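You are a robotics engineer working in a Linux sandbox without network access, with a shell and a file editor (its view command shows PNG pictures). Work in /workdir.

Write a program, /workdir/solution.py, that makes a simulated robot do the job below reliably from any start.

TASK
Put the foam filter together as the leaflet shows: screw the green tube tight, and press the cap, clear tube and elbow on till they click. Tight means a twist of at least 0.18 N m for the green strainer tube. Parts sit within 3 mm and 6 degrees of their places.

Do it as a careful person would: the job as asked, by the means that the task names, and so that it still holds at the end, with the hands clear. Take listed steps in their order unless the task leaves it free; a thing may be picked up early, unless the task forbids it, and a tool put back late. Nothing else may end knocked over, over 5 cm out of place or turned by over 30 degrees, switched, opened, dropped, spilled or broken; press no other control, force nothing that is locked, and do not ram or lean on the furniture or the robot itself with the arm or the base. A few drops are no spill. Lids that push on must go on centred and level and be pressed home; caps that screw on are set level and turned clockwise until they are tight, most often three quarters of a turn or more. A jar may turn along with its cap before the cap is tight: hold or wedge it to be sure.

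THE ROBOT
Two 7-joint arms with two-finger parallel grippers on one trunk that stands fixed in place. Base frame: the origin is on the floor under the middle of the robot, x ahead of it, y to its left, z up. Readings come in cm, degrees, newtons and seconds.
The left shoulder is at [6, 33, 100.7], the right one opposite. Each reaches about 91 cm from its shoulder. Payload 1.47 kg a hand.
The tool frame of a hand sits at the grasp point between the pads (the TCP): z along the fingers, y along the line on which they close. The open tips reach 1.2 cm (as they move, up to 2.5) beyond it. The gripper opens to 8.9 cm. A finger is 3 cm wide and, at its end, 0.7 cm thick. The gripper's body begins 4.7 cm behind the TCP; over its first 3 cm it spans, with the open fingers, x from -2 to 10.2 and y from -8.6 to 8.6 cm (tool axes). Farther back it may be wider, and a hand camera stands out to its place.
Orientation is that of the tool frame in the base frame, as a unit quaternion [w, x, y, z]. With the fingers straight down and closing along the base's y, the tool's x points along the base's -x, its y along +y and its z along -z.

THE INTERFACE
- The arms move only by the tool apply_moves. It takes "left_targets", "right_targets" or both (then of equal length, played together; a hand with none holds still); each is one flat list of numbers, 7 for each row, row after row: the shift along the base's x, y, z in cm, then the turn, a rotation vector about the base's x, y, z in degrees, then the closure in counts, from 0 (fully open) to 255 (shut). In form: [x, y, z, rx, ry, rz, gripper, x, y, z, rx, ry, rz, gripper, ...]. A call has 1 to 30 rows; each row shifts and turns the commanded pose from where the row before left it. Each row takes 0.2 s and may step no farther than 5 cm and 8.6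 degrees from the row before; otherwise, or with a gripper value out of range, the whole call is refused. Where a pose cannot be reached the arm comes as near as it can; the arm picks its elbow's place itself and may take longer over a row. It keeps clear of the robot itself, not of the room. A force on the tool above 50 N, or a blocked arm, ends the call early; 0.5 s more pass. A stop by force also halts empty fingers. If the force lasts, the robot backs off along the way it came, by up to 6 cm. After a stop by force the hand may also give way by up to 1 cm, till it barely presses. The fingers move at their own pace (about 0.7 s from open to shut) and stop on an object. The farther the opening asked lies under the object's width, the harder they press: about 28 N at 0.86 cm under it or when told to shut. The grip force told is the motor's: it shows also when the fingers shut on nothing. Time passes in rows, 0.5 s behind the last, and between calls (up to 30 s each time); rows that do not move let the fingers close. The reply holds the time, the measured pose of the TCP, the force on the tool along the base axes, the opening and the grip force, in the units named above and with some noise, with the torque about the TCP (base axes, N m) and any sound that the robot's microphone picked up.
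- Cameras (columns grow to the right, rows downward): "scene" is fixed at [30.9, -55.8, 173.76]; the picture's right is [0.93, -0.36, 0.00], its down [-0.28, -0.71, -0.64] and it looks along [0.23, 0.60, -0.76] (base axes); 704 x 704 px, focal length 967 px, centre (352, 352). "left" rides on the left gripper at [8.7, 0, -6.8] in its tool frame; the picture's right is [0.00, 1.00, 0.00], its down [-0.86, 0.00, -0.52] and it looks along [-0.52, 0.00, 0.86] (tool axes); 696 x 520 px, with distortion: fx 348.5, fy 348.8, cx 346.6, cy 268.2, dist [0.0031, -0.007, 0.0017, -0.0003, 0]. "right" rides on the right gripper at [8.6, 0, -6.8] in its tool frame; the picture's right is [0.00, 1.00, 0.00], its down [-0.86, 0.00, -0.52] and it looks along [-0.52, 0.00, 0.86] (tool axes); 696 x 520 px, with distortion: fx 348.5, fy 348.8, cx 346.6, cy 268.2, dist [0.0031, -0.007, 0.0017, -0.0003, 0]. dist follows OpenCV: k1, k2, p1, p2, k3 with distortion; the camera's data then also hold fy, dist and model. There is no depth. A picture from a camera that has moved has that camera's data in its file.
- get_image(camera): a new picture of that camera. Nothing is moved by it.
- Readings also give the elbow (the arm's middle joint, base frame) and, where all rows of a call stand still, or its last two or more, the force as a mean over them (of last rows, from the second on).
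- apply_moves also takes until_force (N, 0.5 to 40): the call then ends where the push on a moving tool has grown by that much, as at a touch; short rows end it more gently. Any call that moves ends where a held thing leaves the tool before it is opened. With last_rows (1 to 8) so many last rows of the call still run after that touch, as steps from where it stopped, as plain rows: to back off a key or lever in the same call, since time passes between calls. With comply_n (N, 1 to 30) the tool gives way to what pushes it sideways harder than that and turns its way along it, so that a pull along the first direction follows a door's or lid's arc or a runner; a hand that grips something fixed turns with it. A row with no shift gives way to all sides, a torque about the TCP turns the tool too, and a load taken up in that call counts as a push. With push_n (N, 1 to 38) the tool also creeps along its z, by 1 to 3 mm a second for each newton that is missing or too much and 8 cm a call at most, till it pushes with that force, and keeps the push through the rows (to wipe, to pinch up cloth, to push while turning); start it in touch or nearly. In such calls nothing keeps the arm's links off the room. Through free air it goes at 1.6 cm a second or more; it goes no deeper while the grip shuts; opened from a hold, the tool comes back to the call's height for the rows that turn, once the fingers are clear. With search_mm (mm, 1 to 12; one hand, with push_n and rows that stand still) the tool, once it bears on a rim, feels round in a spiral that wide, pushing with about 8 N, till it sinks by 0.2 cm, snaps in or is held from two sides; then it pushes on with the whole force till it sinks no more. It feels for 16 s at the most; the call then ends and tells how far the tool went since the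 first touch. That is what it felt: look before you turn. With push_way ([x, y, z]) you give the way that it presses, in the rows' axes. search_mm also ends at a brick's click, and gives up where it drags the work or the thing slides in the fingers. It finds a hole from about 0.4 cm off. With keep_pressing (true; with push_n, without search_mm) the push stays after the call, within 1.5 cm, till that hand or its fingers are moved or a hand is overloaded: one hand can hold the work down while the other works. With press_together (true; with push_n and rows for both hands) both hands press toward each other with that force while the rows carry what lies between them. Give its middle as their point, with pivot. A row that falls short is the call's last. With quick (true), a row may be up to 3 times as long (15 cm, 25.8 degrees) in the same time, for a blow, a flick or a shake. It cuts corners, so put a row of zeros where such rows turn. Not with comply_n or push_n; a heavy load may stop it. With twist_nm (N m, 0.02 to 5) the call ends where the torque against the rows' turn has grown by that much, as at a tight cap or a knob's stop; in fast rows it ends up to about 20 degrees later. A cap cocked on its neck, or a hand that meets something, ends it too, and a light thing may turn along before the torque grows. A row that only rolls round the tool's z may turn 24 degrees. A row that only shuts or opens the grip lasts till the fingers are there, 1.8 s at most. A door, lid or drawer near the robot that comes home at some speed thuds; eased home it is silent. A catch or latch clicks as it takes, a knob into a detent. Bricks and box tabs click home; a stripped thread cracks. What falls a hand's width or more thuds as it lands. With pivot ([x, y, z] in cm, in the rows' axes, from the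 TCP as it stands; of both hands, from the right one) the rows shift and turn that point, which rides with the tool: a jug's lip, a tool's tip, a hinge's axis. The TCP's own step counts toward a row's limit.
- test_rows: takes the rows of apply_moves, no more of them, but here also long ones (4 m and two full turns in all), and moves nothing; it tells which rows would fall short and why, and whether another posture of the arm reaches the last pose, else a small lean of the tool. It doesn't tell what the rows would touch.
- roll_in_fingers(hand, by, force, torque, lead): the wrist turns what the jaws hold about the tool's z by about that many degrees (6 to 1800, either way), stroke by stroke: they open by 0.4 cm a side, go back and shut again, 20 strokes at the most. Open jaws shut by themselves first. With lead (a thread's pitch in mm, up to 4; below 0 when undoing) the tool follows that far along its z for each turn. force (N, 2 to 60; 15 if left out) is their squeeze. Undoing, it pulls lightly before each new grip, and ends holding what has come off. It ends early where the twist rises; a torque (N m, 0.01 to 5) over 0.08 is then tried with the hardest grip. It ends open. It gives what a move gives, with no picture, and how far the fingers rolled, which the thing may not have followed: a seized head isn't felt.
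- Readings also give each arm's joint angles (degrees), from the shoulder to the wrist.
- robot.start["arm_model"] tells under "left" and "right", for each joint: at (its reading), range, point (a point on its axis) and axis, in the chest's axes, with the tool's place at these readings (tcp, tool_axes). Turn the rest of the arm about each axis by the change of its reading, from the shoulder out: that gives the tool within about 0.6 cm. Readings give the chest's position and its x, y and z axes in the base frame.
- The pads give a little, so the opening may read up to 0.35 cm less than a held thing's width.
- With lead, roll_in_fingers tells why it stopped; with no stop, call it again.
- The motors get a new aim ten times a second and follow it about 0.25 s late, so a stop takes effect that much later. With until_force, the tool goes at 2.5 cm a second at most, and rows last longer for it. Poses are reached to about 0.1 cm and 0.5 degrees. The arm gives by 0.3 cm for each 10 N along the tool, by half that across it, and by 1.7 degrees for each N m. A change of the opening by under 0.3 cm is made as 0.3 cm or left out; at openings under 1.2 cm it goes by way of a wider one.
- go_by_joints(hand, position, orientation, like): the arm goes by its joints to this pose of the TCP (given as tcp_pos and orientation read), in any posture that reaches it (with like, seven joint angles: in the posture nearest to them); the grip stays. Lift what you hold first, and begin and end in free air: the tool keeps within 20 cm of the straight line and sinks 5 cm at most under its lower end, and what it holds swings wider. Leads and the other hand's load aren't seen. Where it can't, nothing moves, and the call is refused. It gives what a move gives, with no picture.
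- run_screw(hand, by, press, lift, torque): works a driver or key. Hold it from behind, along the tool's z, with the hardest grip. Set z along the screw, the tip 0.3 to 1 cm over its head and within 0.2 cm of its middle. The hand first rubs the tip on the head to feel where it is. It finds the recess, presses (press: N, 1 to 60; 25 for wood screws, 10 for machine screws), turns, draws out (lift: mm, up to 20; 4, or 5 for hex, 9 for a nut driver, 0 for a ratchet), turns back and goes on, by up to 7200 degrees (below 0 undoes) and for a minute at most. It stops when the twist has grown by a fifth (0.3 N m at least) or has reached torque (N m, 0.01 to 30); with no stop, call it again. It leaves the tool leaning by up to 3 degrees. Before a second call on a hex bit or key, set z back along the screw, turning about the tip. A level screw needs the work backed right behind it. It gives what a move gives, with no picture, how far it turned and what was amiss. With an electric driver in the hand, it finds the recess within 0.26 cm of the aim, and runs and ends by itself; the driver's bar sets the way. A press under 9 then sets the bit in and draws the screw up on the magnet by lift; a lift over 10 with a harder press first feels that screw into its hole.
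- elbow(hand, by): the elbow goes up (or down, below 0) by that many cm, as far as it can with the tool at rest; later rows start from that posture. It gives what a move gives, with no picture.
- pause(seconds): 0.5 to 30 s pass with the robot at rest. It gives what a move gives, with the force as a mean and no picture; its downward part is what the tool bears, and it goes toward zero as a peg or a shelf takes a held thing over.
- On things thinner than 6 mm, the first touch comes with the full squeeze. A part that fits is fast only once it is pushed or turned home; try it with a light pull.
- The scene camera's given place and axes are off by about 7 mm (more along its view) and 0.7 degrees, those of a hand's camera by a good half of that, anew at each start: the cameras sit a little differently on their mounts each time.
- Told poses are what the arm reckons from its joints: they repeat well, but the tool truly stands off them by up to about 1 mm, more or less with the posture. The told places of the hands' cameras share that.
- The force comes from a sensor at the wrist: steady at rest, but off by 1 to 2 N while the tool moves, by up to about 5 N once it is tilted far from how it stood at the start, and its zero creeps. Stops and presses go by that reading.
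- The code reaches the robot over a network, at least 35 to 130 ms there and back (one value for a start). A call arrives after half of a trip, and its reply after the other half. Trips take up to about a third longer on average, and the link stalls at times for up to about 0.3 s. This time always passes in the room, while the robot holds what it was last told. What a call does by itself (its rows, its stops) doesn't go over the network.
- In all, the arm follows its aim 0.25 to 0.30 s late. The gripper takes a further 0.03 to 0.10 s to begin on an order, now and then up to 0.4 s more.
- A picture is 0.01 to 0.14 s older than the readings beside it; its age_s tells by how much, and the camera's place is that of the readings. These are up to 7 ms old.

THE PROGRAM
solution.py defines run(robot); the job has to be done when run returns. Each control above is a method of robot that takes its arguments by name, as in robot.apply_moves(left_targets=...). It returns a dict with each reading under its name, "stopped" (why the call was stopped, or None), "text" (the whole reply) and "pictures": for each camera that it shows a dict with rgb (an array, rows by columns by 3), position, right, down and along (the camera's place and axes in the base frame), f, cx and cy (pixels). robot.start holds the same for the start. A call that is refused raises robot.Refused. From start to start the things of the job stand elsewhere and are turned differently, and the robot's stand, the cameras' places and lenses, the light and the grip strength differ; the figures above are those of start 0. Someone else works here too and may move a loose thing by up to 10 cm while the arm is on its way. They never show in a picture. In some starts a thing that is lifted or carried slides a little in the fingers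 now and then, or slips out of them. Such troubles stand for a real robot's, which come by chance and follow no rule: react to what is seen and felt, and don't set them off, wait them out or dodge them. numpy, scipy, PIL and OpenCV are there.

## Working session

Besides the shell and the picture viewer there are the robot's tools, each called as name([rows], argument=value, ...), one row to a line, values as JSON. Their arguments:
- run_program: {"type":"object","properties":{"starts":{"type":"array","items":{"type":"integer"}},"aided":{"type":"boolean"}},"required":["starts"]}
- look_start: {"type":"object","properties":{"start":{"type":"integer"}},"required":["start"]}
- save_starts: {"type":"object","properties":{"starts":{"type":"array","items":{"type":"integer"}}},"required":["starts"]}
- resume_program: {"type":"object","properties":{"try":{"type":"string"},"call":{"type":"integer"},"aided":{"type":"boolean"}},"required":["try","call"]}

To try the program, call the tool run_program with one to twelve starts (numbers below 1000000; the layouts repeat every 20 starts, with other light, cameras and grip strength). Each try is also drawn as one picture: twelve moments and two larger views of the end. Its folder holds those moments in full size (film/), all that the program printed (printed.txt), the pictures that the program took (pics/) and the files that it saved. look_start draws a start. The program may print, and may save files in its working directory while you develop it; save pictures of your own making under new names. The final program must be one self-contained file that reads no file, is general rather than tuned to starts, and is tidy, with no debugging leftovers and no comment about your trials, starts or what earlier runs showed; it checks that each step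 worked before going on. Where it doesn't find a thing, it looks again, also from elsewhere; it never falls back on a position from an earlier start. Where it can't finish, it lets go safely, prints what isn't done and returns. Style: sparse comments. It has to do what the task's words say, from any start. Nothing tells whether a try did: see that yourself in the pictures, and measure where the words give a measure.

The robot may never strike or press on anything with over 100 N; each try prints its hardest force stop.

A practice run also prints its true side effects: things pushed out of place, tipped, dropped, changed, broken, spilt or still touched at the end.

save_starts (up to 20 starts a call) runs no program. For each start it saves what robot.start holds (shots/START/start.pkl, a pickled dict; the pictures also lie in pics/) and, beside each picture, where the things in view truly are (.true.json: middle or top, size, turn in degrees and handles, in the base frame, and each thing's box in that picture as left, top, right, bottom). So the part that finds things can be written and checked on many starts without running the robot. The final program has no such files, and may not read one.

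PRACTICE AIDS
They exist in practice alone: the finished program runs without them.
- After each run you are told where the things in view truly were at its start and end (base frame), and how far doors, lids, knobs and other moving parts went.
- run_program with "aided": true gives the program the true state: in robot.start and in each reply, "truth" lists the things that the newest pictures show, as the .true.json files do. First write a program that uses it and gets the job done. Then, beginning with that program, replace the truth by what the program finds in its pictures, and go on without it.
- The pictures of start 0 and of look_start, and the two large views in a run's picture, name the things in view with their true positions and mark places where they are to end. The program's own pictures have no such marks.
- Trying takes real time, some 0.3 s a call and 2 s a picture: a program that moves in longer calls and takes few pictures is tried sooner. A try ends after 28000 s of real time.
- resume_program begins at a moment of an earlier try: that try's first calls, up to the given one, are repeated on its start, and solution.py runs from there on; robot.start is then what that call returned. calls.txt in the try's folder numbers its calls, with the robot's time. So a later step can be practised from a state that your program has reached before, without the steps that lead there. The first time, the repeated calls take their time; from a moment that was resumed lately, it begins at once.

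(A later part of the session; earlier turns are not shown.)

```bash
cd /workdir && cat src/d_job.py
```

```text
# ---------------------------------------------------------------- the job

# hold: height of the grip on the part; release, seat: its underside over the bench when let go and when home;
# slack: a part that stops farther than this over its release height has caught on a rim;
# press: the fingers' opening, and the height on the part, at which their edges push it down.
Step = namedtuple('Step', 'name width hold squeeze carrier release seat slack press')
STEPS = [
    Step('cartridge', 5.5, 0.4, 0.3, 'foot', 2.0, 2.0, 1.0, (3.4, 2.58)),
    Step('green tube', 2.37, 3.2, 1.0, 'foot', 5.05, 4.6, 0.35, None),
    Step('black ring', 5.53, 0.3, 0.33, 'green tube', 5.6, 5.4, 0.5, (3.4, 2.2)),
    Step('blue ring', 5.53, 0.3, 0.33, 'green tube', 7.8, 7.6, 0.5, (3.4, 1.8)),
    Step('yellow ring', 5.53, 0.3, 0.33, 'green tube', 9.6, 9.4, 0.5, (3.4, 1.6)),
    Step('air stone', 1.44, 1.6, 0.35, 'green tube', 10.7, 8.2, 0.6, (0.4, 3.8)),
    Step('cap', 4.55, 0.3, 0.5, 'green tube', 11.2, 11.1, 0.5, (1.9, 1.4)),
    Step('clear tube', 1.79, 2.5, 0.8, 'cap', 12.6, 12.5, 0.45, (0.8, 6.0)),
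    Step('elbow', 2.37, 0.3, 0.9, 'clear tube', 17.5, 17.4, 0.55, (1.8, 1.25)),
]
MEDIA = ('cartridge', 'black ring', 'blue ring', 'yellow ring')
CLICKING = ('cap', 'clear tube', 'elbow')
LEANS = (40, 30, 20, 10, 50)
SKEWS = np.arange(-70, 71, 10)
ON_A_TOP = (1, 1, 0.3, 0.05, 0.05, 10)
UNCALIBRATED = (1, 1, 0.5, 0.05, 0.05, 10)
SURE, CERTAIN = 0.3, 0.44
TIGHT = 0.25


def gripping(step, place, heading, lean):
    pose = corner_at(place + step.hold * UP, heading, lean, step.width)
    return pose.shifted(-max(1 - lean / 40, 0) * pose.forward())


def resting(name, place):
    place = [*place[:2], BENCH if name == 'foot' else TRAY]
    return [Body(name, place, spin(a)) for a in ([0] if SHAPES[name].round else range(0, 360, 30))]


def skins(bodies):
    return np.vstack([np.empty((0, 3))] + [b.skin() for b in bodies])


def across(a, b):
    return np.linalg.norm(np.subtract(a[:2], b[:2]))


def effort(hand, pose, gap, points):
    return hand.strain(pose) + 4 * max(1.5 - room(pose, gap, points), 0) ** 2


def easiest(hand, pose_at, gap, points, headings):
    return min((effort(hand, pose_at(h), gap, points), h) for h in headings)


class Job:
    def __init__(self, robot):
        self.sounds = []
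        self.hands = [Hand(robot, side, self.sounds) for side in SHOULDER]
        self.loose, self.last_seen, self.seated, self.snags = {}, {}, [], []
        self.axis = self.spout = None

    # ------------------------------------------------------------ what is where

    def on_axis(self, height):
        return np.array([*self.axis[:2], BENCH + height])

    def stack(self):
        if self.axis is None:
            return []
        heights = [('foot', 0)] + [(s.name, s.seat) for s in self.seated]
        return [Body(name, self.on_axis(height), spin(self.spout or 0)) for name, height in heights]

    def top(self):
        return skins(self.stack())[:, 2].max(initial=BENCH)

    def bodies(self, but=None):
        return [b for b in [*self.stack(), *self.loose.values()] if b.name != but]

    def note(self, body):
        self.last_seen[body.name] = body.place
        if body.name == 'foot':
            self.axis = body.place
        else:
            self.loose[body.name] = body

    def tray_of(self, name):
        """The middle of the loose parts that are laid out with this one, if any is known."""
        mates = [b.place for b in self.loose.values() if name != 'foot' and (b.name in MEDIA) == (name in MEDIA)]
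        return [np.median(mates, axis=0)] if mates else []

    def clicked(self):
        heard = ' '.join(self.sounds)
        return heard.rfind('snap') > heard.rfind('pop')

    # ------------------------------------------------------------ getting about

    def travel(self, hand, goal):
        points, start = skins(self.bodies()), hand.pose
        load = hand.load.skin() if hand.load else None

        def space(pose):
            return room(pose, max(hand.gap, hand.opening), points, load)

        needed = min(1.7, space(start), space(goal)) - 0.2
        for height in np.arange(min(start.tcp[2], goal.tcp[2], 108), 110, 2):
            a, b = (p.shifted(max(height - p.tcp[2], 0) * UP) for p in (start, goal))
            if all(space(a.towards(b, share)) > needed for share in np.linspace(0, 1, 30)):
                break
        hand.glide(*[p for p, end in ((a, start), (b, goal)) if p.tcp[2] > end.tcp[2]], goal)

    def park(self, hand):
        if np.linalg.norm(hand.pose.tcp - hand.overlook().tcp) > 1:
            self.travel(hand, hand.overlook())
        if hand.twisted():
            hand.untwist()

    def use(self, hand):
        for other in self.hands:
            if other is not hand or (hand.twisted() and not hand.load):
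                self.park(other)
        return hand

    def peer(self, hand, hover):
        """Pictures from a little way back and from the hover pose, where the hand stays."""
        views = []
        for pose in (hover.shifted(UP - 6.5 * hover.forward()), hover):
            self.travel(hand, pose)
            views.append(hand.view())
        return views

    def look_round(self, hand, point, sights):
        views, points = [], skins(self.bodies())
        hand.opening = WIDEST
        for distance, skew, lean in sights:
            heading = hand.heading_to(point) + skew * hand.outwards
            poses = [looking_at(point, distance, heading, less) for less in range(lean, -1, -10)]
            pose = min(poses, key=lambda p: max(hand.strain(p), 1))
            while room(pose, WIDEST, points) < 3:
                pose = pose.shifted(UP)
            with suppress(Trouble):
                self.travel(hand, pose)
            views.append(hand.view())
        return views

    def nearest_hand(self, point):
        return min(self.hands, key=lambda h: across(h.shoulder, point))

    def stance(self, pose_at, gap, heading=None):
        """The easiest hand and pose for work at the stack."""
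        points, options = skins(self.loose.values()), []
        for hand in self.hands:
            away = 0.5 * (across(hand.pose.tcp, self.axis) > 12)
            headings = hand.heading_to(self.axis) + SKEWS if heading is None else [heading]
            for rank, lean in enumerate(LEANS):
                cost, best = easiest(hand, lambda h: pose_at(h, lean), gap, points, headings)
                options.append((cost + away + 0.2 * rank, hand, pose_at(best, lean)))
        _, hand, pose = min(options, key=lambda o: o[0])
        return self.use(hand), pose

    # ------------------------------------------------------------ finding

    def survey(self):
        """Finds the parts from above, and corrects each camera's mount on them."""
        for hand in self.hands:
            hand.untwist()
        overviews = {hand: hand.view() for hand in self.hands}
        found = [sweep([view], resting(name, view.eye), [], view.eye + [6, 0, 0], 33, spread=UNCALIBRATED)
                 for name, shape in SHAPES.items() if shape.opaque for view in overviews.values()]
        for body, rating in sorted(found, key=lambda f: -merit(f[1])):
            if merit(rating) > CERTAIN and all(b.name != body.name and apart(body, b) for b in self.bodies()):
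                self.note(body)
        sightings = {}
        for hand in self.hands:
            near = sorted((b.place for b in self.bodies()), key=lambda p: across(p, hand.shoulder))[:4]
            centre = np.median(near or [[*hand.overlook().tcp[:2], TRAY]], axis=0)
            sightings[hand] = [overviews[hand], *self.look_round(self.use(hand), centre, [(27, 40, 12), (25, -40, 38)])]
            self.calibrate(hand, sightings[hand])
        for name in SHAPES:
            if name not in self.last_seen:
                if not any(self.spot(name, sightings[self.nearest_hand(c)], c) for c in self.tray_of(name)):
                    self.seek(name)

    def calibrate(self, hand, views):
        """Shifts and turns the camera on its mount till its views agree on where the parts are."""
        bodies = [b for b in self.bodies() if b.shape.opaque]
        marks = []
        for view in views:
            for body in bodies:
                if view.rate(body, bodies).share > 0.6 and np.linalg.norm(body.place - view.eye) < 52:
                    match, rating = best_match([view], [body], bodies, (2.2, 2.2), UNCALIBRATED)
                    if merit(rating) > SURE:
                        marks.append(view.marks(match, bodies, 2)._replace(body=body))
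        seen = [b for b in bodies if any(m.body is b for m in marks)]
        for body in seen:
            body.place[2] = resting(body.name, body.place)[0].place[2]
        plays = [Play([b], (1, 1, 0.01, 0.05, 0.05, 0.01 if b.shape.round else 10)) for b in seen]
        for scale in (20, 8, 3, 1.5, 1):
            adjust(marks, plays, scale, hand.mount)
        refine(views, plays, reaches=(2, 1.5, 1.5), mount=hand.mount)
        for body in seen:
            self.note(body)

    def spot(self, name, views, centre):
        others = list(self.loose.values()) if name == 'foot' else self.bodies(name)
        body, rating = sweep(views, resting(name, centre), others, centre, 16, spread=ON_A_TOP)
        if body and name == 'foot' and self.seated:
            return self.find_stack(views, name, near=body.place)
        if merit(rating) > CERTAIN:
            self.note(body)
        return merit(rating) > CERTAIN

    def seek(self, name):
        """Looks for a part where it last was, then on its tray, then all over the bench."""
        self.loose.pop(name, None)
        likely = ([self.last_seen[name]] if name in self.last_seen else []) + self.tray_of(name)
        within_reach = [(x, y) for x in (48, 68) for y in (-33, -11, 11, 33)]
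        within_reach.sort(key=lambda p: across(p, likely[0] if likely else (60, 0)))
        for place in likely + within_reach:
            centre = np.array([*place[:2], TRAY])
            hand = self.use(self.nearest_hand(centre))
            if self.spot(name, self.look_round(hand, centre, [(30, 30, 20), (29, -30, 40)]), centre):
                return
        raise Trouble(f'the {name} is nowhere to be seen')

    def find_stack(self, views, carrier, beside=(), near=None):
        """Lays the stack, and then the part that carries the next one, on the pictures."""
        shift = np.zeros(3) if near is None else (near - self.axis) * [1, 1, 0]
        stack, others = [b.moved(shift) for b in self.stack()], [*self.loose.values(), *beside]
        play = Play(stack, (1, 1, 0.01, 0.05, 0.05, 0.01))
        play.move(np.concatenate([scan(views, stack, others, (1.5, 1.5))[1], np.zeros(3)]))
        refine(views, [play], others)
        _, edges, colour, points = np.transpose([rate(views, b, [*stack, *others]) for b in stack])
        if (edges * colour) @ points < SURE * max(points.sum(), 60):
            return False
        body = next(b for b in stack if b.name == carrier)
        refine(views, [Play([body], (0.05, 0.05, 0.01, 0.05, 0.05, 0.01))], [*stack, *others], (2, 1.5))
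        self.axis = body.place
        return True

    def find_load(self, hand, view, carried=True):
        seed, forward = hand.held(), hand.pose.forward()
        frame = np.column_stack([forward, np.cross(UP, forward), UP])
        seeds, spans, spread = [seed], (0.6, 0.1), [0.3, 0.1, 0.01, 0.01, 0.01, 0.01]
        if carried and seed.shape.height > 5:
            # Seen end on, a tube could be at almost any tilt; but it only ever shifts, or tips about the grip.
            seeds += [seed.moved(shift * forward) for shift in (-0.4, -0.2, 0.2, 0.4)]
            seeds += [seed.moved(rotation=turn(a * frame[:, 1]), about=seed.middle()) for a in np.linspace(-9, 9, 10)]
            spans, spread[4] = (0.08, 0.1), 3
        elif not seed.shape.round:
            seeds += [seed.moved(rotation=spin(a)) for a in (-20, -10, 10, 20)]
            spread[5] = 5
        body, rating = best_match([view], seeds, [], spans, spread, frame, frame.T[:2])
        if merit(rating) < SURE and hand.squeeze < 5:
            hand.load, self.last_seen[seed.name] = None, seed.place
            if across(seed.place, self.axis) < 2:
                self.seated.append(STEPS[len(self.seated)])
            raise Trouble(f'the {seed.name} has left the fingers')
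        if rating.edges * rating.colour > 0.7 * SURE:
            hand.hold(body)

    # ------------------------------------------------------------ picking up and putting on

    def plan(self, step):
        """The hand, headings and lean that suit both the part's place and the stack."""
        body, gap = self.loose[step.name], step.width + 1.5
        around = np.vstack([skins(self.bodies(step.name)), *self.snags])
        beside = skins(b for b in self.loose.values() if b is not body)
        seat, options = self.on_axis(step.release), []
        for hand in self.hands:
            froms = hand.heading_to(body.place) + SKEWS if body.shape.round else [body.heading()]
            tos = hand.heading_to(seat) + SKEWS if body.shape.round or self.spout is None else [self.spout]
            for rank, lean in enumerate(LEANS):
                taking, heading = easiest(hand, lambda h: gripping(step, body.place, h, lean), gap, around, froms)
                putting, last = easiest(hand, lambda h: gripping(step, seat, h, lean), gap, beside, tos)
                options.append((taking + putting + 0.2 * rank, hand, heading, lean, last))
        return min(options, key=lambda o: o[0])[1:]

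    def pick(self, step):
        for _ in range(5):
            if step.name not in self.loose:
                self.seek(step.name)
            body = self.loose[step.name]
            hand, heading, lean, _ = self.plan(step)
            self.use(hand).opening = step.width + 2.2
            rise = (body.shape.height - step.hold + 1.8) * UP
            views = self.peer(hand, gripping(step, body.place, heading, lean).shifted(rise))
            found, rating = best_match(views, resting(step.name, body.place), self.bodies(), (2, 2), ON_A_TOP)
            if merit(rating) < CERTAIN:
                del self.loose[step.name]
                continue
            self.note(found)
            askew = 0 if found.shape.round else wrap(found.heading() - heading)
            if across(found.place, body.place) > 1.2 or abs(askew) > 12:
                continue
            grasp = gripping(step, found.place, heading + askew, lean)
            hand.opening = step.width + 1.5
            hand.go(grasp.shifted(rise))
            if hand.lower(grasp.tcp[2], pace=0.5) < 0.3:
                hand.go(grasp)
                hand.grip(step.width - step.squeeze)
                if hand.squeeze > 0.35 and abs(hand.gap - step.width) < 0.6:
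                    return self.lift(hand, found)
                hand.grip(step.width + 1.5)
            else:
                tips = finger_corner(hand.gap) + np.outer([1, -1], [0, hand.gap / 2 + 0.4, 0])
                self.snags.append(hand.pose.tcp + tips @ hand.pose.tool.T)
            hand.go(grasp.shifted(rise))
        raise Trouble(f'the {step.name} could not be gripped')

    def lift(self, hand, body):
        del self.loose[body.name]
        if 'ring' in body.name:
            squash = np.diag([1, (hand.gap + 0.05) / (2 * body.shape.radius), 1])
            body = Body(body.name, body.place, spin(bearing(hand.pose.forward())), squash)
        hand.hold(body)
        hand.taken_from = bearing(hand.pose.forward()), body.place
        hand.follow([hand.aim.shifted(3.2 * UP)], pace=0.8)
        self.find_load(hand, hand.view(), carried=False)
        return hand

    def put_back(self, hand):
        pose = self.presenting(hand, *hand.taken_from)
        self.travel(hand, pose.shifted(3.2 * UP))
        hand.lower(pose.tcp[2], pace=0.5)
        hand.grip(hand.gap + 1.6)
        body, hand.load = hand.held(), None
        self.note(Body(body.name, body.place, body.axes))
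        hand.go(hand.pose.shifted((body.shape.height + 1.8) * UP), pace=2)

    def presenting(self, hand, heading, place):
        """The pose that holds the load upright with its underside at a place."""
        body, pose = hand.held(), hand.pose
        pose = pose.turned(turn(body.tilt() * unit(np.cross(body.axes[:, 2], UP))), body.place)
        facing = bearing(pose.forward()) if body.shape.round else body.heading()
        return pose.turned(spin(heading - facing), body.place).shifted(place - body.place)

    def put_on(self, hand, step):
        headings = hand.heading_to(self.axis) + SKEWS if hand.load.shape.round else [self.spout]
        _, heading = easiest(hand, lambda h: self.presenting(hand, h, self.on_axis(step.release)),
                             step.width + 1.5, skins(self.loose.values()), headings)

        def above(gap):
            return self.presenting(hand, heading, self.on_axis(self.top() - BENCH + gap))

        for _ in range(3):
            hover = above(1.8)
            self.travel(hand, hover.shifted(UP - 6.5 * hover.forward()))
            view = hand.view()
            self.find_load(hand, view)
            if not self.find_stack([view], step.carrier, [hand.held()]):
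                self.put_back(hand)
                self.seek('foot')
                raise Trouble('the foot was not where it had been')
            self.travel(hand, above(1.8))
            self.find_load(hand, hand.view())
            hand.go(above(0.8))
            hand.go(above(0.7))
            if self.thread_on(hand, step, hand.pose.tcp[2] - hand.held().place[2]):
                hand.load = None
                self.seated.append(step)
                return self.withdraw(hand, step.width + 1.3)
            hand.go(above(1.8), pace=1)
        raise Trouble(f'the {step.name} does not go on')

    def thread_on(self, hand, step, over):
        """Lowers the load till it rests in its place; over is the TCP's height above its underside."""
        height = BENCH + step.release + over
        if step.name == 'air stone':
            return hand.work_down(height, step.slack)
        if 'ring' not in step.name:
            return hand.work_down(height - 0.7, 0.7 + step.slack) and hand.pose.tcp[2] > height - 0.55
        if not hand.work_down(self.top() - 1.1 + over, step.slack):
            return False
        # The tube pushes the ring round again; a tight grip would now clamp it.
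        hand.grip(step.width)
        hand.lower(height - 0.2, pace=0.5)
        return True

    def inspect(self, step):
        """Looks at the stack; gives the newest part as it sits there, and the pictures."""
        point, heading = self.on_axis(self.top() + 1.8 - BENCH), None
        for _ in range(2):
            hand, pose = self.stance(lambda h, lean: corner_at(point, h, lean, WIDEST), WIDEST, heading)
            hand.opening = WIDEST
            views = self.peer(hand, pose)
            if not self.find_stack(views, step.carrier):
                self.seek('foot')
                raise Trouble('the foot was not where it had been')
            seed = self.stack()[-1]
            spread = (0.2, 0.2, 0.4, 3, 3, 0.01 if seed.shape.round else 10)
            seeds = [seed.moved(z * UP) for z in np.arange(0, self.top() - seed.place[2], 1.5)]
            ways = pose.forward(), UP
            found = [best_match(views, [s], self.bodies(), (0.3, 0.8), spread, ways=ways) for s in seeds]
            body, rating = max(found, key=lambda f: merit(f[1]) - 0.1 * abs(f[0].place[2] - seed.place[2]))
            if merit(rating) > SURE:
                return body, views
            heading = bearing(pose.forward()) - np.copysign(35, hand.askew(pose))
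        self.last_seen[self.seated.pop().name] = self.axis
        raise Trouble(f'the {step.name} is not on the stack')

    # ------------------------------------------------------------ making fast

    def sweep_round(self, step, place):
        """The hand and lean with the widest easy swing round the stack, and that swing's ends."""
        points, options = skins(self.loose.values()), []
        for hand in self.hands:
            away = 0.2 * (across(hand.pose.tcp, place) > 12)
            headings = hand.heading_to(place) + np.arange(-50, 51, 10)
            for rank, lean in enumerate(LEANS[:3]):
                costs = [effort(hand, gripping(step, place, h, lean), step.width + 1.3, points) for h in headings]
                for low in range(len(headings)):
                    for high in range(low + 2, len(headings)):
                        cost = max(costs[low:high + 1]) + 20 / (high - low) + 0.2 * rank + away
                        options.append((cost, hand, lean, headings[low], headings[high]))
        _, hand, lean, low, high = min(options, key=lambda o: o[0])
        return self.use(hand), lean, low, high

    def clear_of_stack(self, pose, opening, extra=0.):
        corner = pose.tcp + pose.tool @ finger_corner(opening)
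        return pose.shifted(max(self.top() + extra + 1.8 - corner[2], 0) * UP)

    def straddle(self, hand, step, pose):
        hand.opening = step.width + 1.3
        self.travel(hand, self.clear_of_stack(pose, hand.opening))
        if hand.lower(pose.tcp[2], pace=0.5) > 0.3:
            raise Trouble(f'the fingers do not get round the {step.name}')
        hand.go(pose)

    def withdraw(self, hand, opening):
        hand.grip(opening)
        hand.go(self.clear_of_stack(hand.pose, opening), pace=2)

    def screw(self, step):
        """Turns the tube clockwise, stroke by stroke, bearing down so that the foot stays put."""
        # Just over the flange the fingers cannot slide down the tube.
        step, place = step._replace(hold=0.9), self.on_axis(step.release)
        hand, lean, low, high = self.sweep_round(step, place)
        shut, wide = step.width - step.squeeze, step.width + 1.3

        def facing():
            return high + wrap(bearing(hand.pose.forward()) - high)

        def arc(last, depth):
            headings = np.linspace(facing(), last, int(abs(last - facing()) / 7.9) + 2)[1:]
            return [hand.bearing_down(gripping(step, place, h, lean), depth) for h in headings]

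        def open_and_face(heading):
            hand.follow([*arc(facing(), 0), wide, *arc(heading, 0)], still=0)
            hand.swing_elbow()

        def bear(push):
            """Grips and pushes down with about that force; tells the depth that takes."""
            depth = 0.05 * push
            hand.follow([shut, *arc(facing(), depth)], pace=0.5)
            for _ in range(4):
                missing = push - (hand.force[2] - unloaded)
                if missing < 0.1 * push:
                    break
                depth += 0.06 * missing
                hand.follow(arc(facing(), depth), pace=0.5)
            return depth

        def twist():
            return hand.moment[2] + np.cross(hand.pose.tcp - place, hand.force)[2] / 100

        def is_tight():
            """Whether two of a few small turns under a firm push meet the full twist."""
            open_and_face(facing())
            depth, start = bear(19), facing()
            idle, met = np.mean([twist() for _ in range(4) if hand.follow([])] or [np.inf]), 0
            for heading in start - np.arange(1, 9):
                hand.follow(arc(heading, depth), still=0)
                met += twist() - idle > TIGHT
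                if met == 2:
                    return True
            return False

        self.straddle(hand, step, gripping(step, place, high, lean))
        unloaded = hand.feel()[2]
        running, turned, tight = bear(11), 0, False
        while not tight and turned < 2200:
            # The torque's zero wanders as the wrist turns, so each stroke goes in short legs.
            start = facing()
            legs = np.linspace(start, low, int((start - low) / 36) + 2)[1:]
            ran_free = all(hand.follow(arc(end, running), still=0, twist_nm=0.15) for end in legs)
            turned += max(start - facing(), 20)
            tight = (turned > 1400 or not ran_free) and is_tight()
            if not tight:
                open_and_face(high if facing() < low + 20 else facing())
                hand.follow([shut, *arc(facing(), running)], still=0)
        hand.follow(arc(facing(), 0), still=0)
        self.withdraw(hand, wide)
        if not tight:
            raise Trouble('the green tube does not get tight')

    def turn_cap(self, step, angle):
        place = self.on_axis(step.release)
        hand, lean, low, high = self.sweep_round(step, place)
        strokes = int(abs(angle) / (high - low)) + 1
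        first, last = (low + high) / 2 + np.array([-0.5, 0.5]) * angle / strokes
        arc = [gripping(step, place, h, lean) for h in np.linspace(first, last, int(abs(last - first) / 7.9) + 2)]
        self.straddle(hand, step, arc[0])
        hand.follow([step.width - step.squeeze, *arc])
        for _ in range(strokes - 1):
            hand.follow([step.width + 1.3, *arc[::-1], step.width - step.squeeze, *arc])
        self.withdraw(hand, step.width + 1.3)

    def press(self, step, too_high):
        """Pushes the part straight down with the fingers' edges; one that clicks, harder and harder till it does."""
        opening, height = step.press
        point = self.on_axis(step.seat + height + 0.35)
        facing, wide = (self.spout, step.width + 1.3) if step.name == 'elbow' else (None, opening)
        hand, pose = self.stance(lambda h, lean: corner_at(point, h, lean, opening), opening, facing)
        hand.opening = wide
        self.travel(hand, self.clear_of_stack(pose, wide, max(too_high, 0)))
        hand.lower(pose.tcp[2], pace=0.5)
        hand.grip(opening)
        idle, limit = hand.feel(), 40 if step.name in CLICKING else 2
        pose, depth, push = hand.aim, 0, np.zeros(3)
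        while not self.clicked() and push[2] < limit and depth < 5.5 and pose.tcp[2] > hand.pose.tcp[2] - 1.5:
            if push[2] < 2:
                pose = pose.shifted(-0.25 * UP)
                depth += 0.01
            else:
                depth += 0.5
            pose = pose.shifted(push * [1, 1, 0] / 30 * (abs(push[:2]).max() > 1))
            if not hand.follow([hand.bearing_down(pose, depth)], still=3):
                break
            push = hand.force - idle
        # Fingers that spring up while still shut would pull the part off again.
        hand.follow([hand.bearing_down(hand.pose, 0.25)], pace=0.7)
        self.withdraw(hand, wide)

    # ------------------------------------------------------------ the steps

    def is_home(self, step, body):
        too_high = body.place[2] - BENCH - step.seat
        if step.name in CLICKING:
            straight = step.name != 'elbow' or abs(wrap(body.heading() - self.spout)) < 5
            return self.clicked() and straight and too_high < 0.45
        # The stone's depth is hard to see inside the tube, but it shows where it sticks out.
        return too_high < (1.7 if step.name == 'air stone' else 0.33)

    def fit(self, step):
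        if step not in self.seated:
            self.sounds.clear()
            self.put_on(self.pick(step), step)
        body, views = self.inspect(step)
        if step.name == 'green tube':
            self.screw(step)
            body, views = self.inspect(step)
        # The spout is to stand over the cap's nipple, so the nipple goes where the hand can bring the spout.
        for _ in range(2 if step.name == 'cap' and not self.clicked() else 0):
            angle = wrap(self.plan(STEPS[-1])[-1] - nipple_bearing(views, body))
            if abs(angle) < 10:
                break
            self.turn_cap(step, angle)
            body, views = self.inspect(step)
        for tries_left in (2, 1, 0):
            if self.is_home(step, body):
                break
            if not tries_left or not step.press:
                raise Trouble(f'the {step.name} is not home')
            self.press(step, body.place[2] - BENCH - step.seat)
            body, views = self.inspect(step)
        if step.name == 'cap':
            self.spout = nipple_bearing(views, body)

    def stand_back(self):
        """Lets go of the stack, puts back whatever is held and takes both hands out of the way."""
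        for hand in self.hands:
            if hand.load:
                with suppress(Trouble):
                    self.find_load(hand, hand.view())
            elif hand.squeeze > 0.35:
                hand.grip(hand.gap + 1.3)
            with suppress(Trouble):
                hand.go(self.clear_of_stack(hand.pose, hand.gap, 4), pace=2)
            if hand.load:
                self.put_back(hand)
            self.park(hand)

    def insist(self, action, *arguments):
        for _ in range(3):
            try:
                return action(*arguments)
            except Trouble as trouble:
                print(f'Trying again: {trouble}.')
                self.stand_back()
        action(*arguments)


def run(robot):
    job, to_do = Job(robot), list(STEPS)
    try:
        job.insist(job.survey)
        while to_do:
            job.insist(job.fit, to_do[0])
            del to_do[0]
        print('The filter is put together.')
    except Trouble as trouble:
        print(f'Giving up: {trouble}. Not done:', ', '.join(step.name for step in to_do))
    try:
        job.stand_back()
    except Trouble as trouble:
        print(f'The hands are not parked: {trouble}.')
```

```bash
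cd /workdir && ls runs/017_start119 | head -20; sed -n 100,170p runs/017_start119/calls.txt | cut -c1-260; cat dev/hooks.py | head -80
```

```text
calls.txt
film
film.png
pics
printed.txt
solution.py
100 146.1 s apply_moves
101 147.6 s apply_moves
102 152.0 s apply_moves
103 153.5 s apply_moves
104 155.1 s apply_moves
105 156.7 s apply_moves
106 158.3 s apply_moves
107 162.5 s apply_moves
108 164.0 s apply_moves
109 165.6 s apply_moves
110 167.2 s apply_moves
111 168.8 s apply_moves
112 173.0 s apply_moves
113 174.6 s apply_moves
114 176.1 s apply_moves
115 177.7 s apply_moves
116 179.3 s apply_moves
117 183.5 s apply_moves
118 185.0 s apply_moves
119 186.6 s apply_moves
120 188.2 s apply_moves
121 189.8 s apply_moves
122 194.0 s apply_moves
123 195.8 s apply_moves
124 197.3 s apply_moves
125 198.9 s apply_moves
126 200.5 s apply_moves
127 204.7 s apply_moves
128 206.6 s apply_moves
129 208.1 s apply_moves
130 209.7 s apply_moves
131 211.3 s apply_moves
132 215.5 s apply_moves
133 217.2 s apply_moves
134 218.8 s apply_moves
135 220.5 s apply_moves
136 222.1 s apply_moves
137 226.2 s apply_moves
138 227.8 s apply_moves
139 229.4 s apply_moves
140 231.0 s apply_moves
141 232.6 s apply_moves
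142 236.7 s apply_moves
143 238.3 s apply_moves
144 239.9 s apply_moves
145 241.5 s apply_moves
146 243.1 s apply_moves
147 247.2 s apply_moves
148 249.2 s apply_moves
149 250.8 s apply_moves
150 252.4 s apply_moves
151 254.1 s apply_moves
152 255.9 s apply_moves
153 256.9 s elbow
154 258.9 s apply_moves
155 259.9 s apply_moves
156 260.9 s apply_moves
157 261.6 s apply_moves
158 262.4 s apply_moves
159 263.2 s apply_moves
160 264.0 s apply_moves
161 264.8 s apply_moves
162 265.6 s apply_moves
163 266.3 s apply_moves
164 267.9 s apply_moves
165 269.5 s apply_moves
166 270.9 s apply_moves
167 272.3 s apply_moves
168 272.4 s get_image
169 273.6 s apply_moves
170 273.6 s get_image


# ================= dev hooks
import pickle, time, traceback
np.set_printoptions(precision=2, suppress=True, linewidth=220)
_N = {'weighted filter foot':'foot','ceramic bead cartridge':'cartridge','coarse black foam ring':'black ring','medium blue foam ring':'blue ring','fine yellow foam ring':'yellow ring','blue air stone':'air stone','green strainer tube':'green tube','black filter cap':'cap','clear lift tube':'clear tube','black outlet elbow':'elbow'}
class _D: log = None; n = 0; calls = 0; clock = 0; T = {}; fresh = set(); state = {}; depth = 0; job = None; tag = ''
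def L(*a):
    if _D.log is None: _D.log = open('log.txt', 'w')
    print('%5.0f c%d' % (_D.clock, _D.calls), ' ' * _D.depth, *a, file=_D.log, flush=True)
def _true(k):
    t = _D.T[k]; p = np.array([*t['centre'][:2], t['foot_top_z'][0]])
    return p - (spin(t['yaw']) @ [0.7, 0, 0] if k == 'elbow' else 0)
def _fmt(x):
    if isinstance(x, Body):
        s = f'<{x.name} {x.place} t{x.tilt():.1f}' + ('' if x.shape.round else f' h{x.heading():.0f}')
        if x.name in _D.T: s += f' ERR{"" if x.name in _D.fresh else "?"} {x.place - _true(x.name)} T{_D.T[x.name]["tilt"]}' + (f' H{_D.T[x.name]["yaw"]}' if x.name in ('cap', 'elbow') else '')
        return s + '>'
    if isinstance(x, Rating): return 'R%s' % np.array(x)
    if isinstance(x, Step): return x.name
    if isinstance(x, Hand): return x.side
    if isinstance(x, View): return 'v%d' % x.n
    if isinstance(x, Pose): return f'P{x.tcp}'
    if isinstance(x, (list, tuple)): return '(' + ' '.join(_fmt(y) for y in x) + ')'
    if isinstance(x, (float, np.floating)): return '%.2f' % x
    if callable(x): return ''
    return str(x)
class _Robot:
    def __init__(s, r): s.r = r; s.start = r.start; s.Refused = r.Refused; _D.state = r.start; _D.clock = r.start.get('clock', 0)
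    def __getattr__(s, k):
        def call(**kw):
            o = getattr(s.r, k)(**kw); _D.calls += 1
            if 'clock' in o: _D.clock = o['clock']; _D.state = o
            if k == 'get_image':
                _D.n += 1; _D.fresh = set()
                for t in o.get('truth', []):
                    if t['name'] in _N:
                        n = _N[t['name']]; old = _D.T.get(n); _D.T[n] = t; _D.fresh.add(n)
                        if old and _D.job and (n in _D.job.loose or n == 'foot') and np.linalg.norm(np.subtract(old['centre'], t['centre'])) > 0.25: L('!! MOVED', n, old['centre'], t['centre'], t['foot_top_z'], 'tilt', t['tilt'], 'yaw', old['yaw'], t['yaw'])
                for h in _D.job.hands:
                    if h.load and h.load.name in _D.fresh:
                        t = _D.T[h.load.name]; rel = h.pose.tool.T @ (np.array(t['centre']) - h.pose.tcp)
                        old = getattr(_D, 'rel', None)
                        if old and old[0] == h.load.name and (np.linalg.norm(rel - old[1]) > 0.22 or abs(t['tilt'] - old[2]) > 2): L('!! SLID', h.load.name, 'tool', rel - old[1], 'world', h.pose.tool @ (rel - old[1]), 'tilt', old[2], t['tilt'], 'gap', h.gap, h.squeeze)
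                        _D.rel = (h.load.name, rel, t['tilt'])
                d = dict(o); d['state'] = {a: b for a, b in _D.state.items() if a not in ('pictures', 'truth', 'text', 'arm_model')}
                if _D.job: d['mounts'] = {h.side: h.mount.copy() for h in _D.job.hands}
                pic = dict(d['pictures'][kw['camera']]); pic['png'] = cv2.imencode('.png', pic.pop('rgb'))[1]; d['pictures'] = {kw['camera']: pic}
                pickle.dump(d, open(f'snap_{_D.n:03d}_{kw["camera"]}_{_D.tag}.pkl', 'wb'))
            else:
                for l in o.get('text', '').split('\n'):
                    if not l.startswith(('left_', 'right_', 'clock', 'chest')) and 'joints allow' not in l: L('TEXT', l[:170])
                if _D.tag in ('press', 'screw', 'lower', 'pick') and k == 'apply_moves':
                    h = 'left' if 'left_targets' in kw else 'right'
                    L('  .', o[h + '_tcp_pos'], 'F', o.get(h + '_mean force', o[h + '_contact_force']), 'Mz', o[h + '_moment'][2], 'gap', o[h + '_finger_gap'], o[h + '_finger_force'])
            return o
        return call
def _trace(owner, name, args=True, before=False, after=None):
    f = owner[name] if isinstance(owner, dict) else getattr(owner, name)
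    def g(*a, **kw):
        shown = _fmt(a[0 if isinstance(owner, dict) else 1:]) if args else ''
        if before: L(name, shown)
        tag, _D.tag = _D.tag, (name if before or name == 'lower' else _D.tag); _D.depth += 1; t = time.process_time()
        try: r = f(*a, **kw)
        except Trouble as e: L('TROUBLE in', name, e); raise
        finally: _D.depth -= 1; _D.tag = tag
        t = time.process_time() - t
        if not before or r is not None or after: L(name, '' if before else shown, '->', _fmt(r), after(a) if after else '', '%.1fs' % t if t > 1 else '')
        return r
    if isinstance(owner, dict): owner[name] = g
    else: setattr(owner, name, g)
_view = Hand.view
def _v(s):
    v = _view(s); v.n = _D.n; return v
Hand.view = _v
_lift = Job.lift
def _l(s, h, b):
    t = _D.T.get(b.name)
    if t: _D.rel = (b.name, h.pose.tool.T @ (np.array(t['centre']) - h.pose.tcp), t['tilt'])
    return _lift(s, h, b)
```

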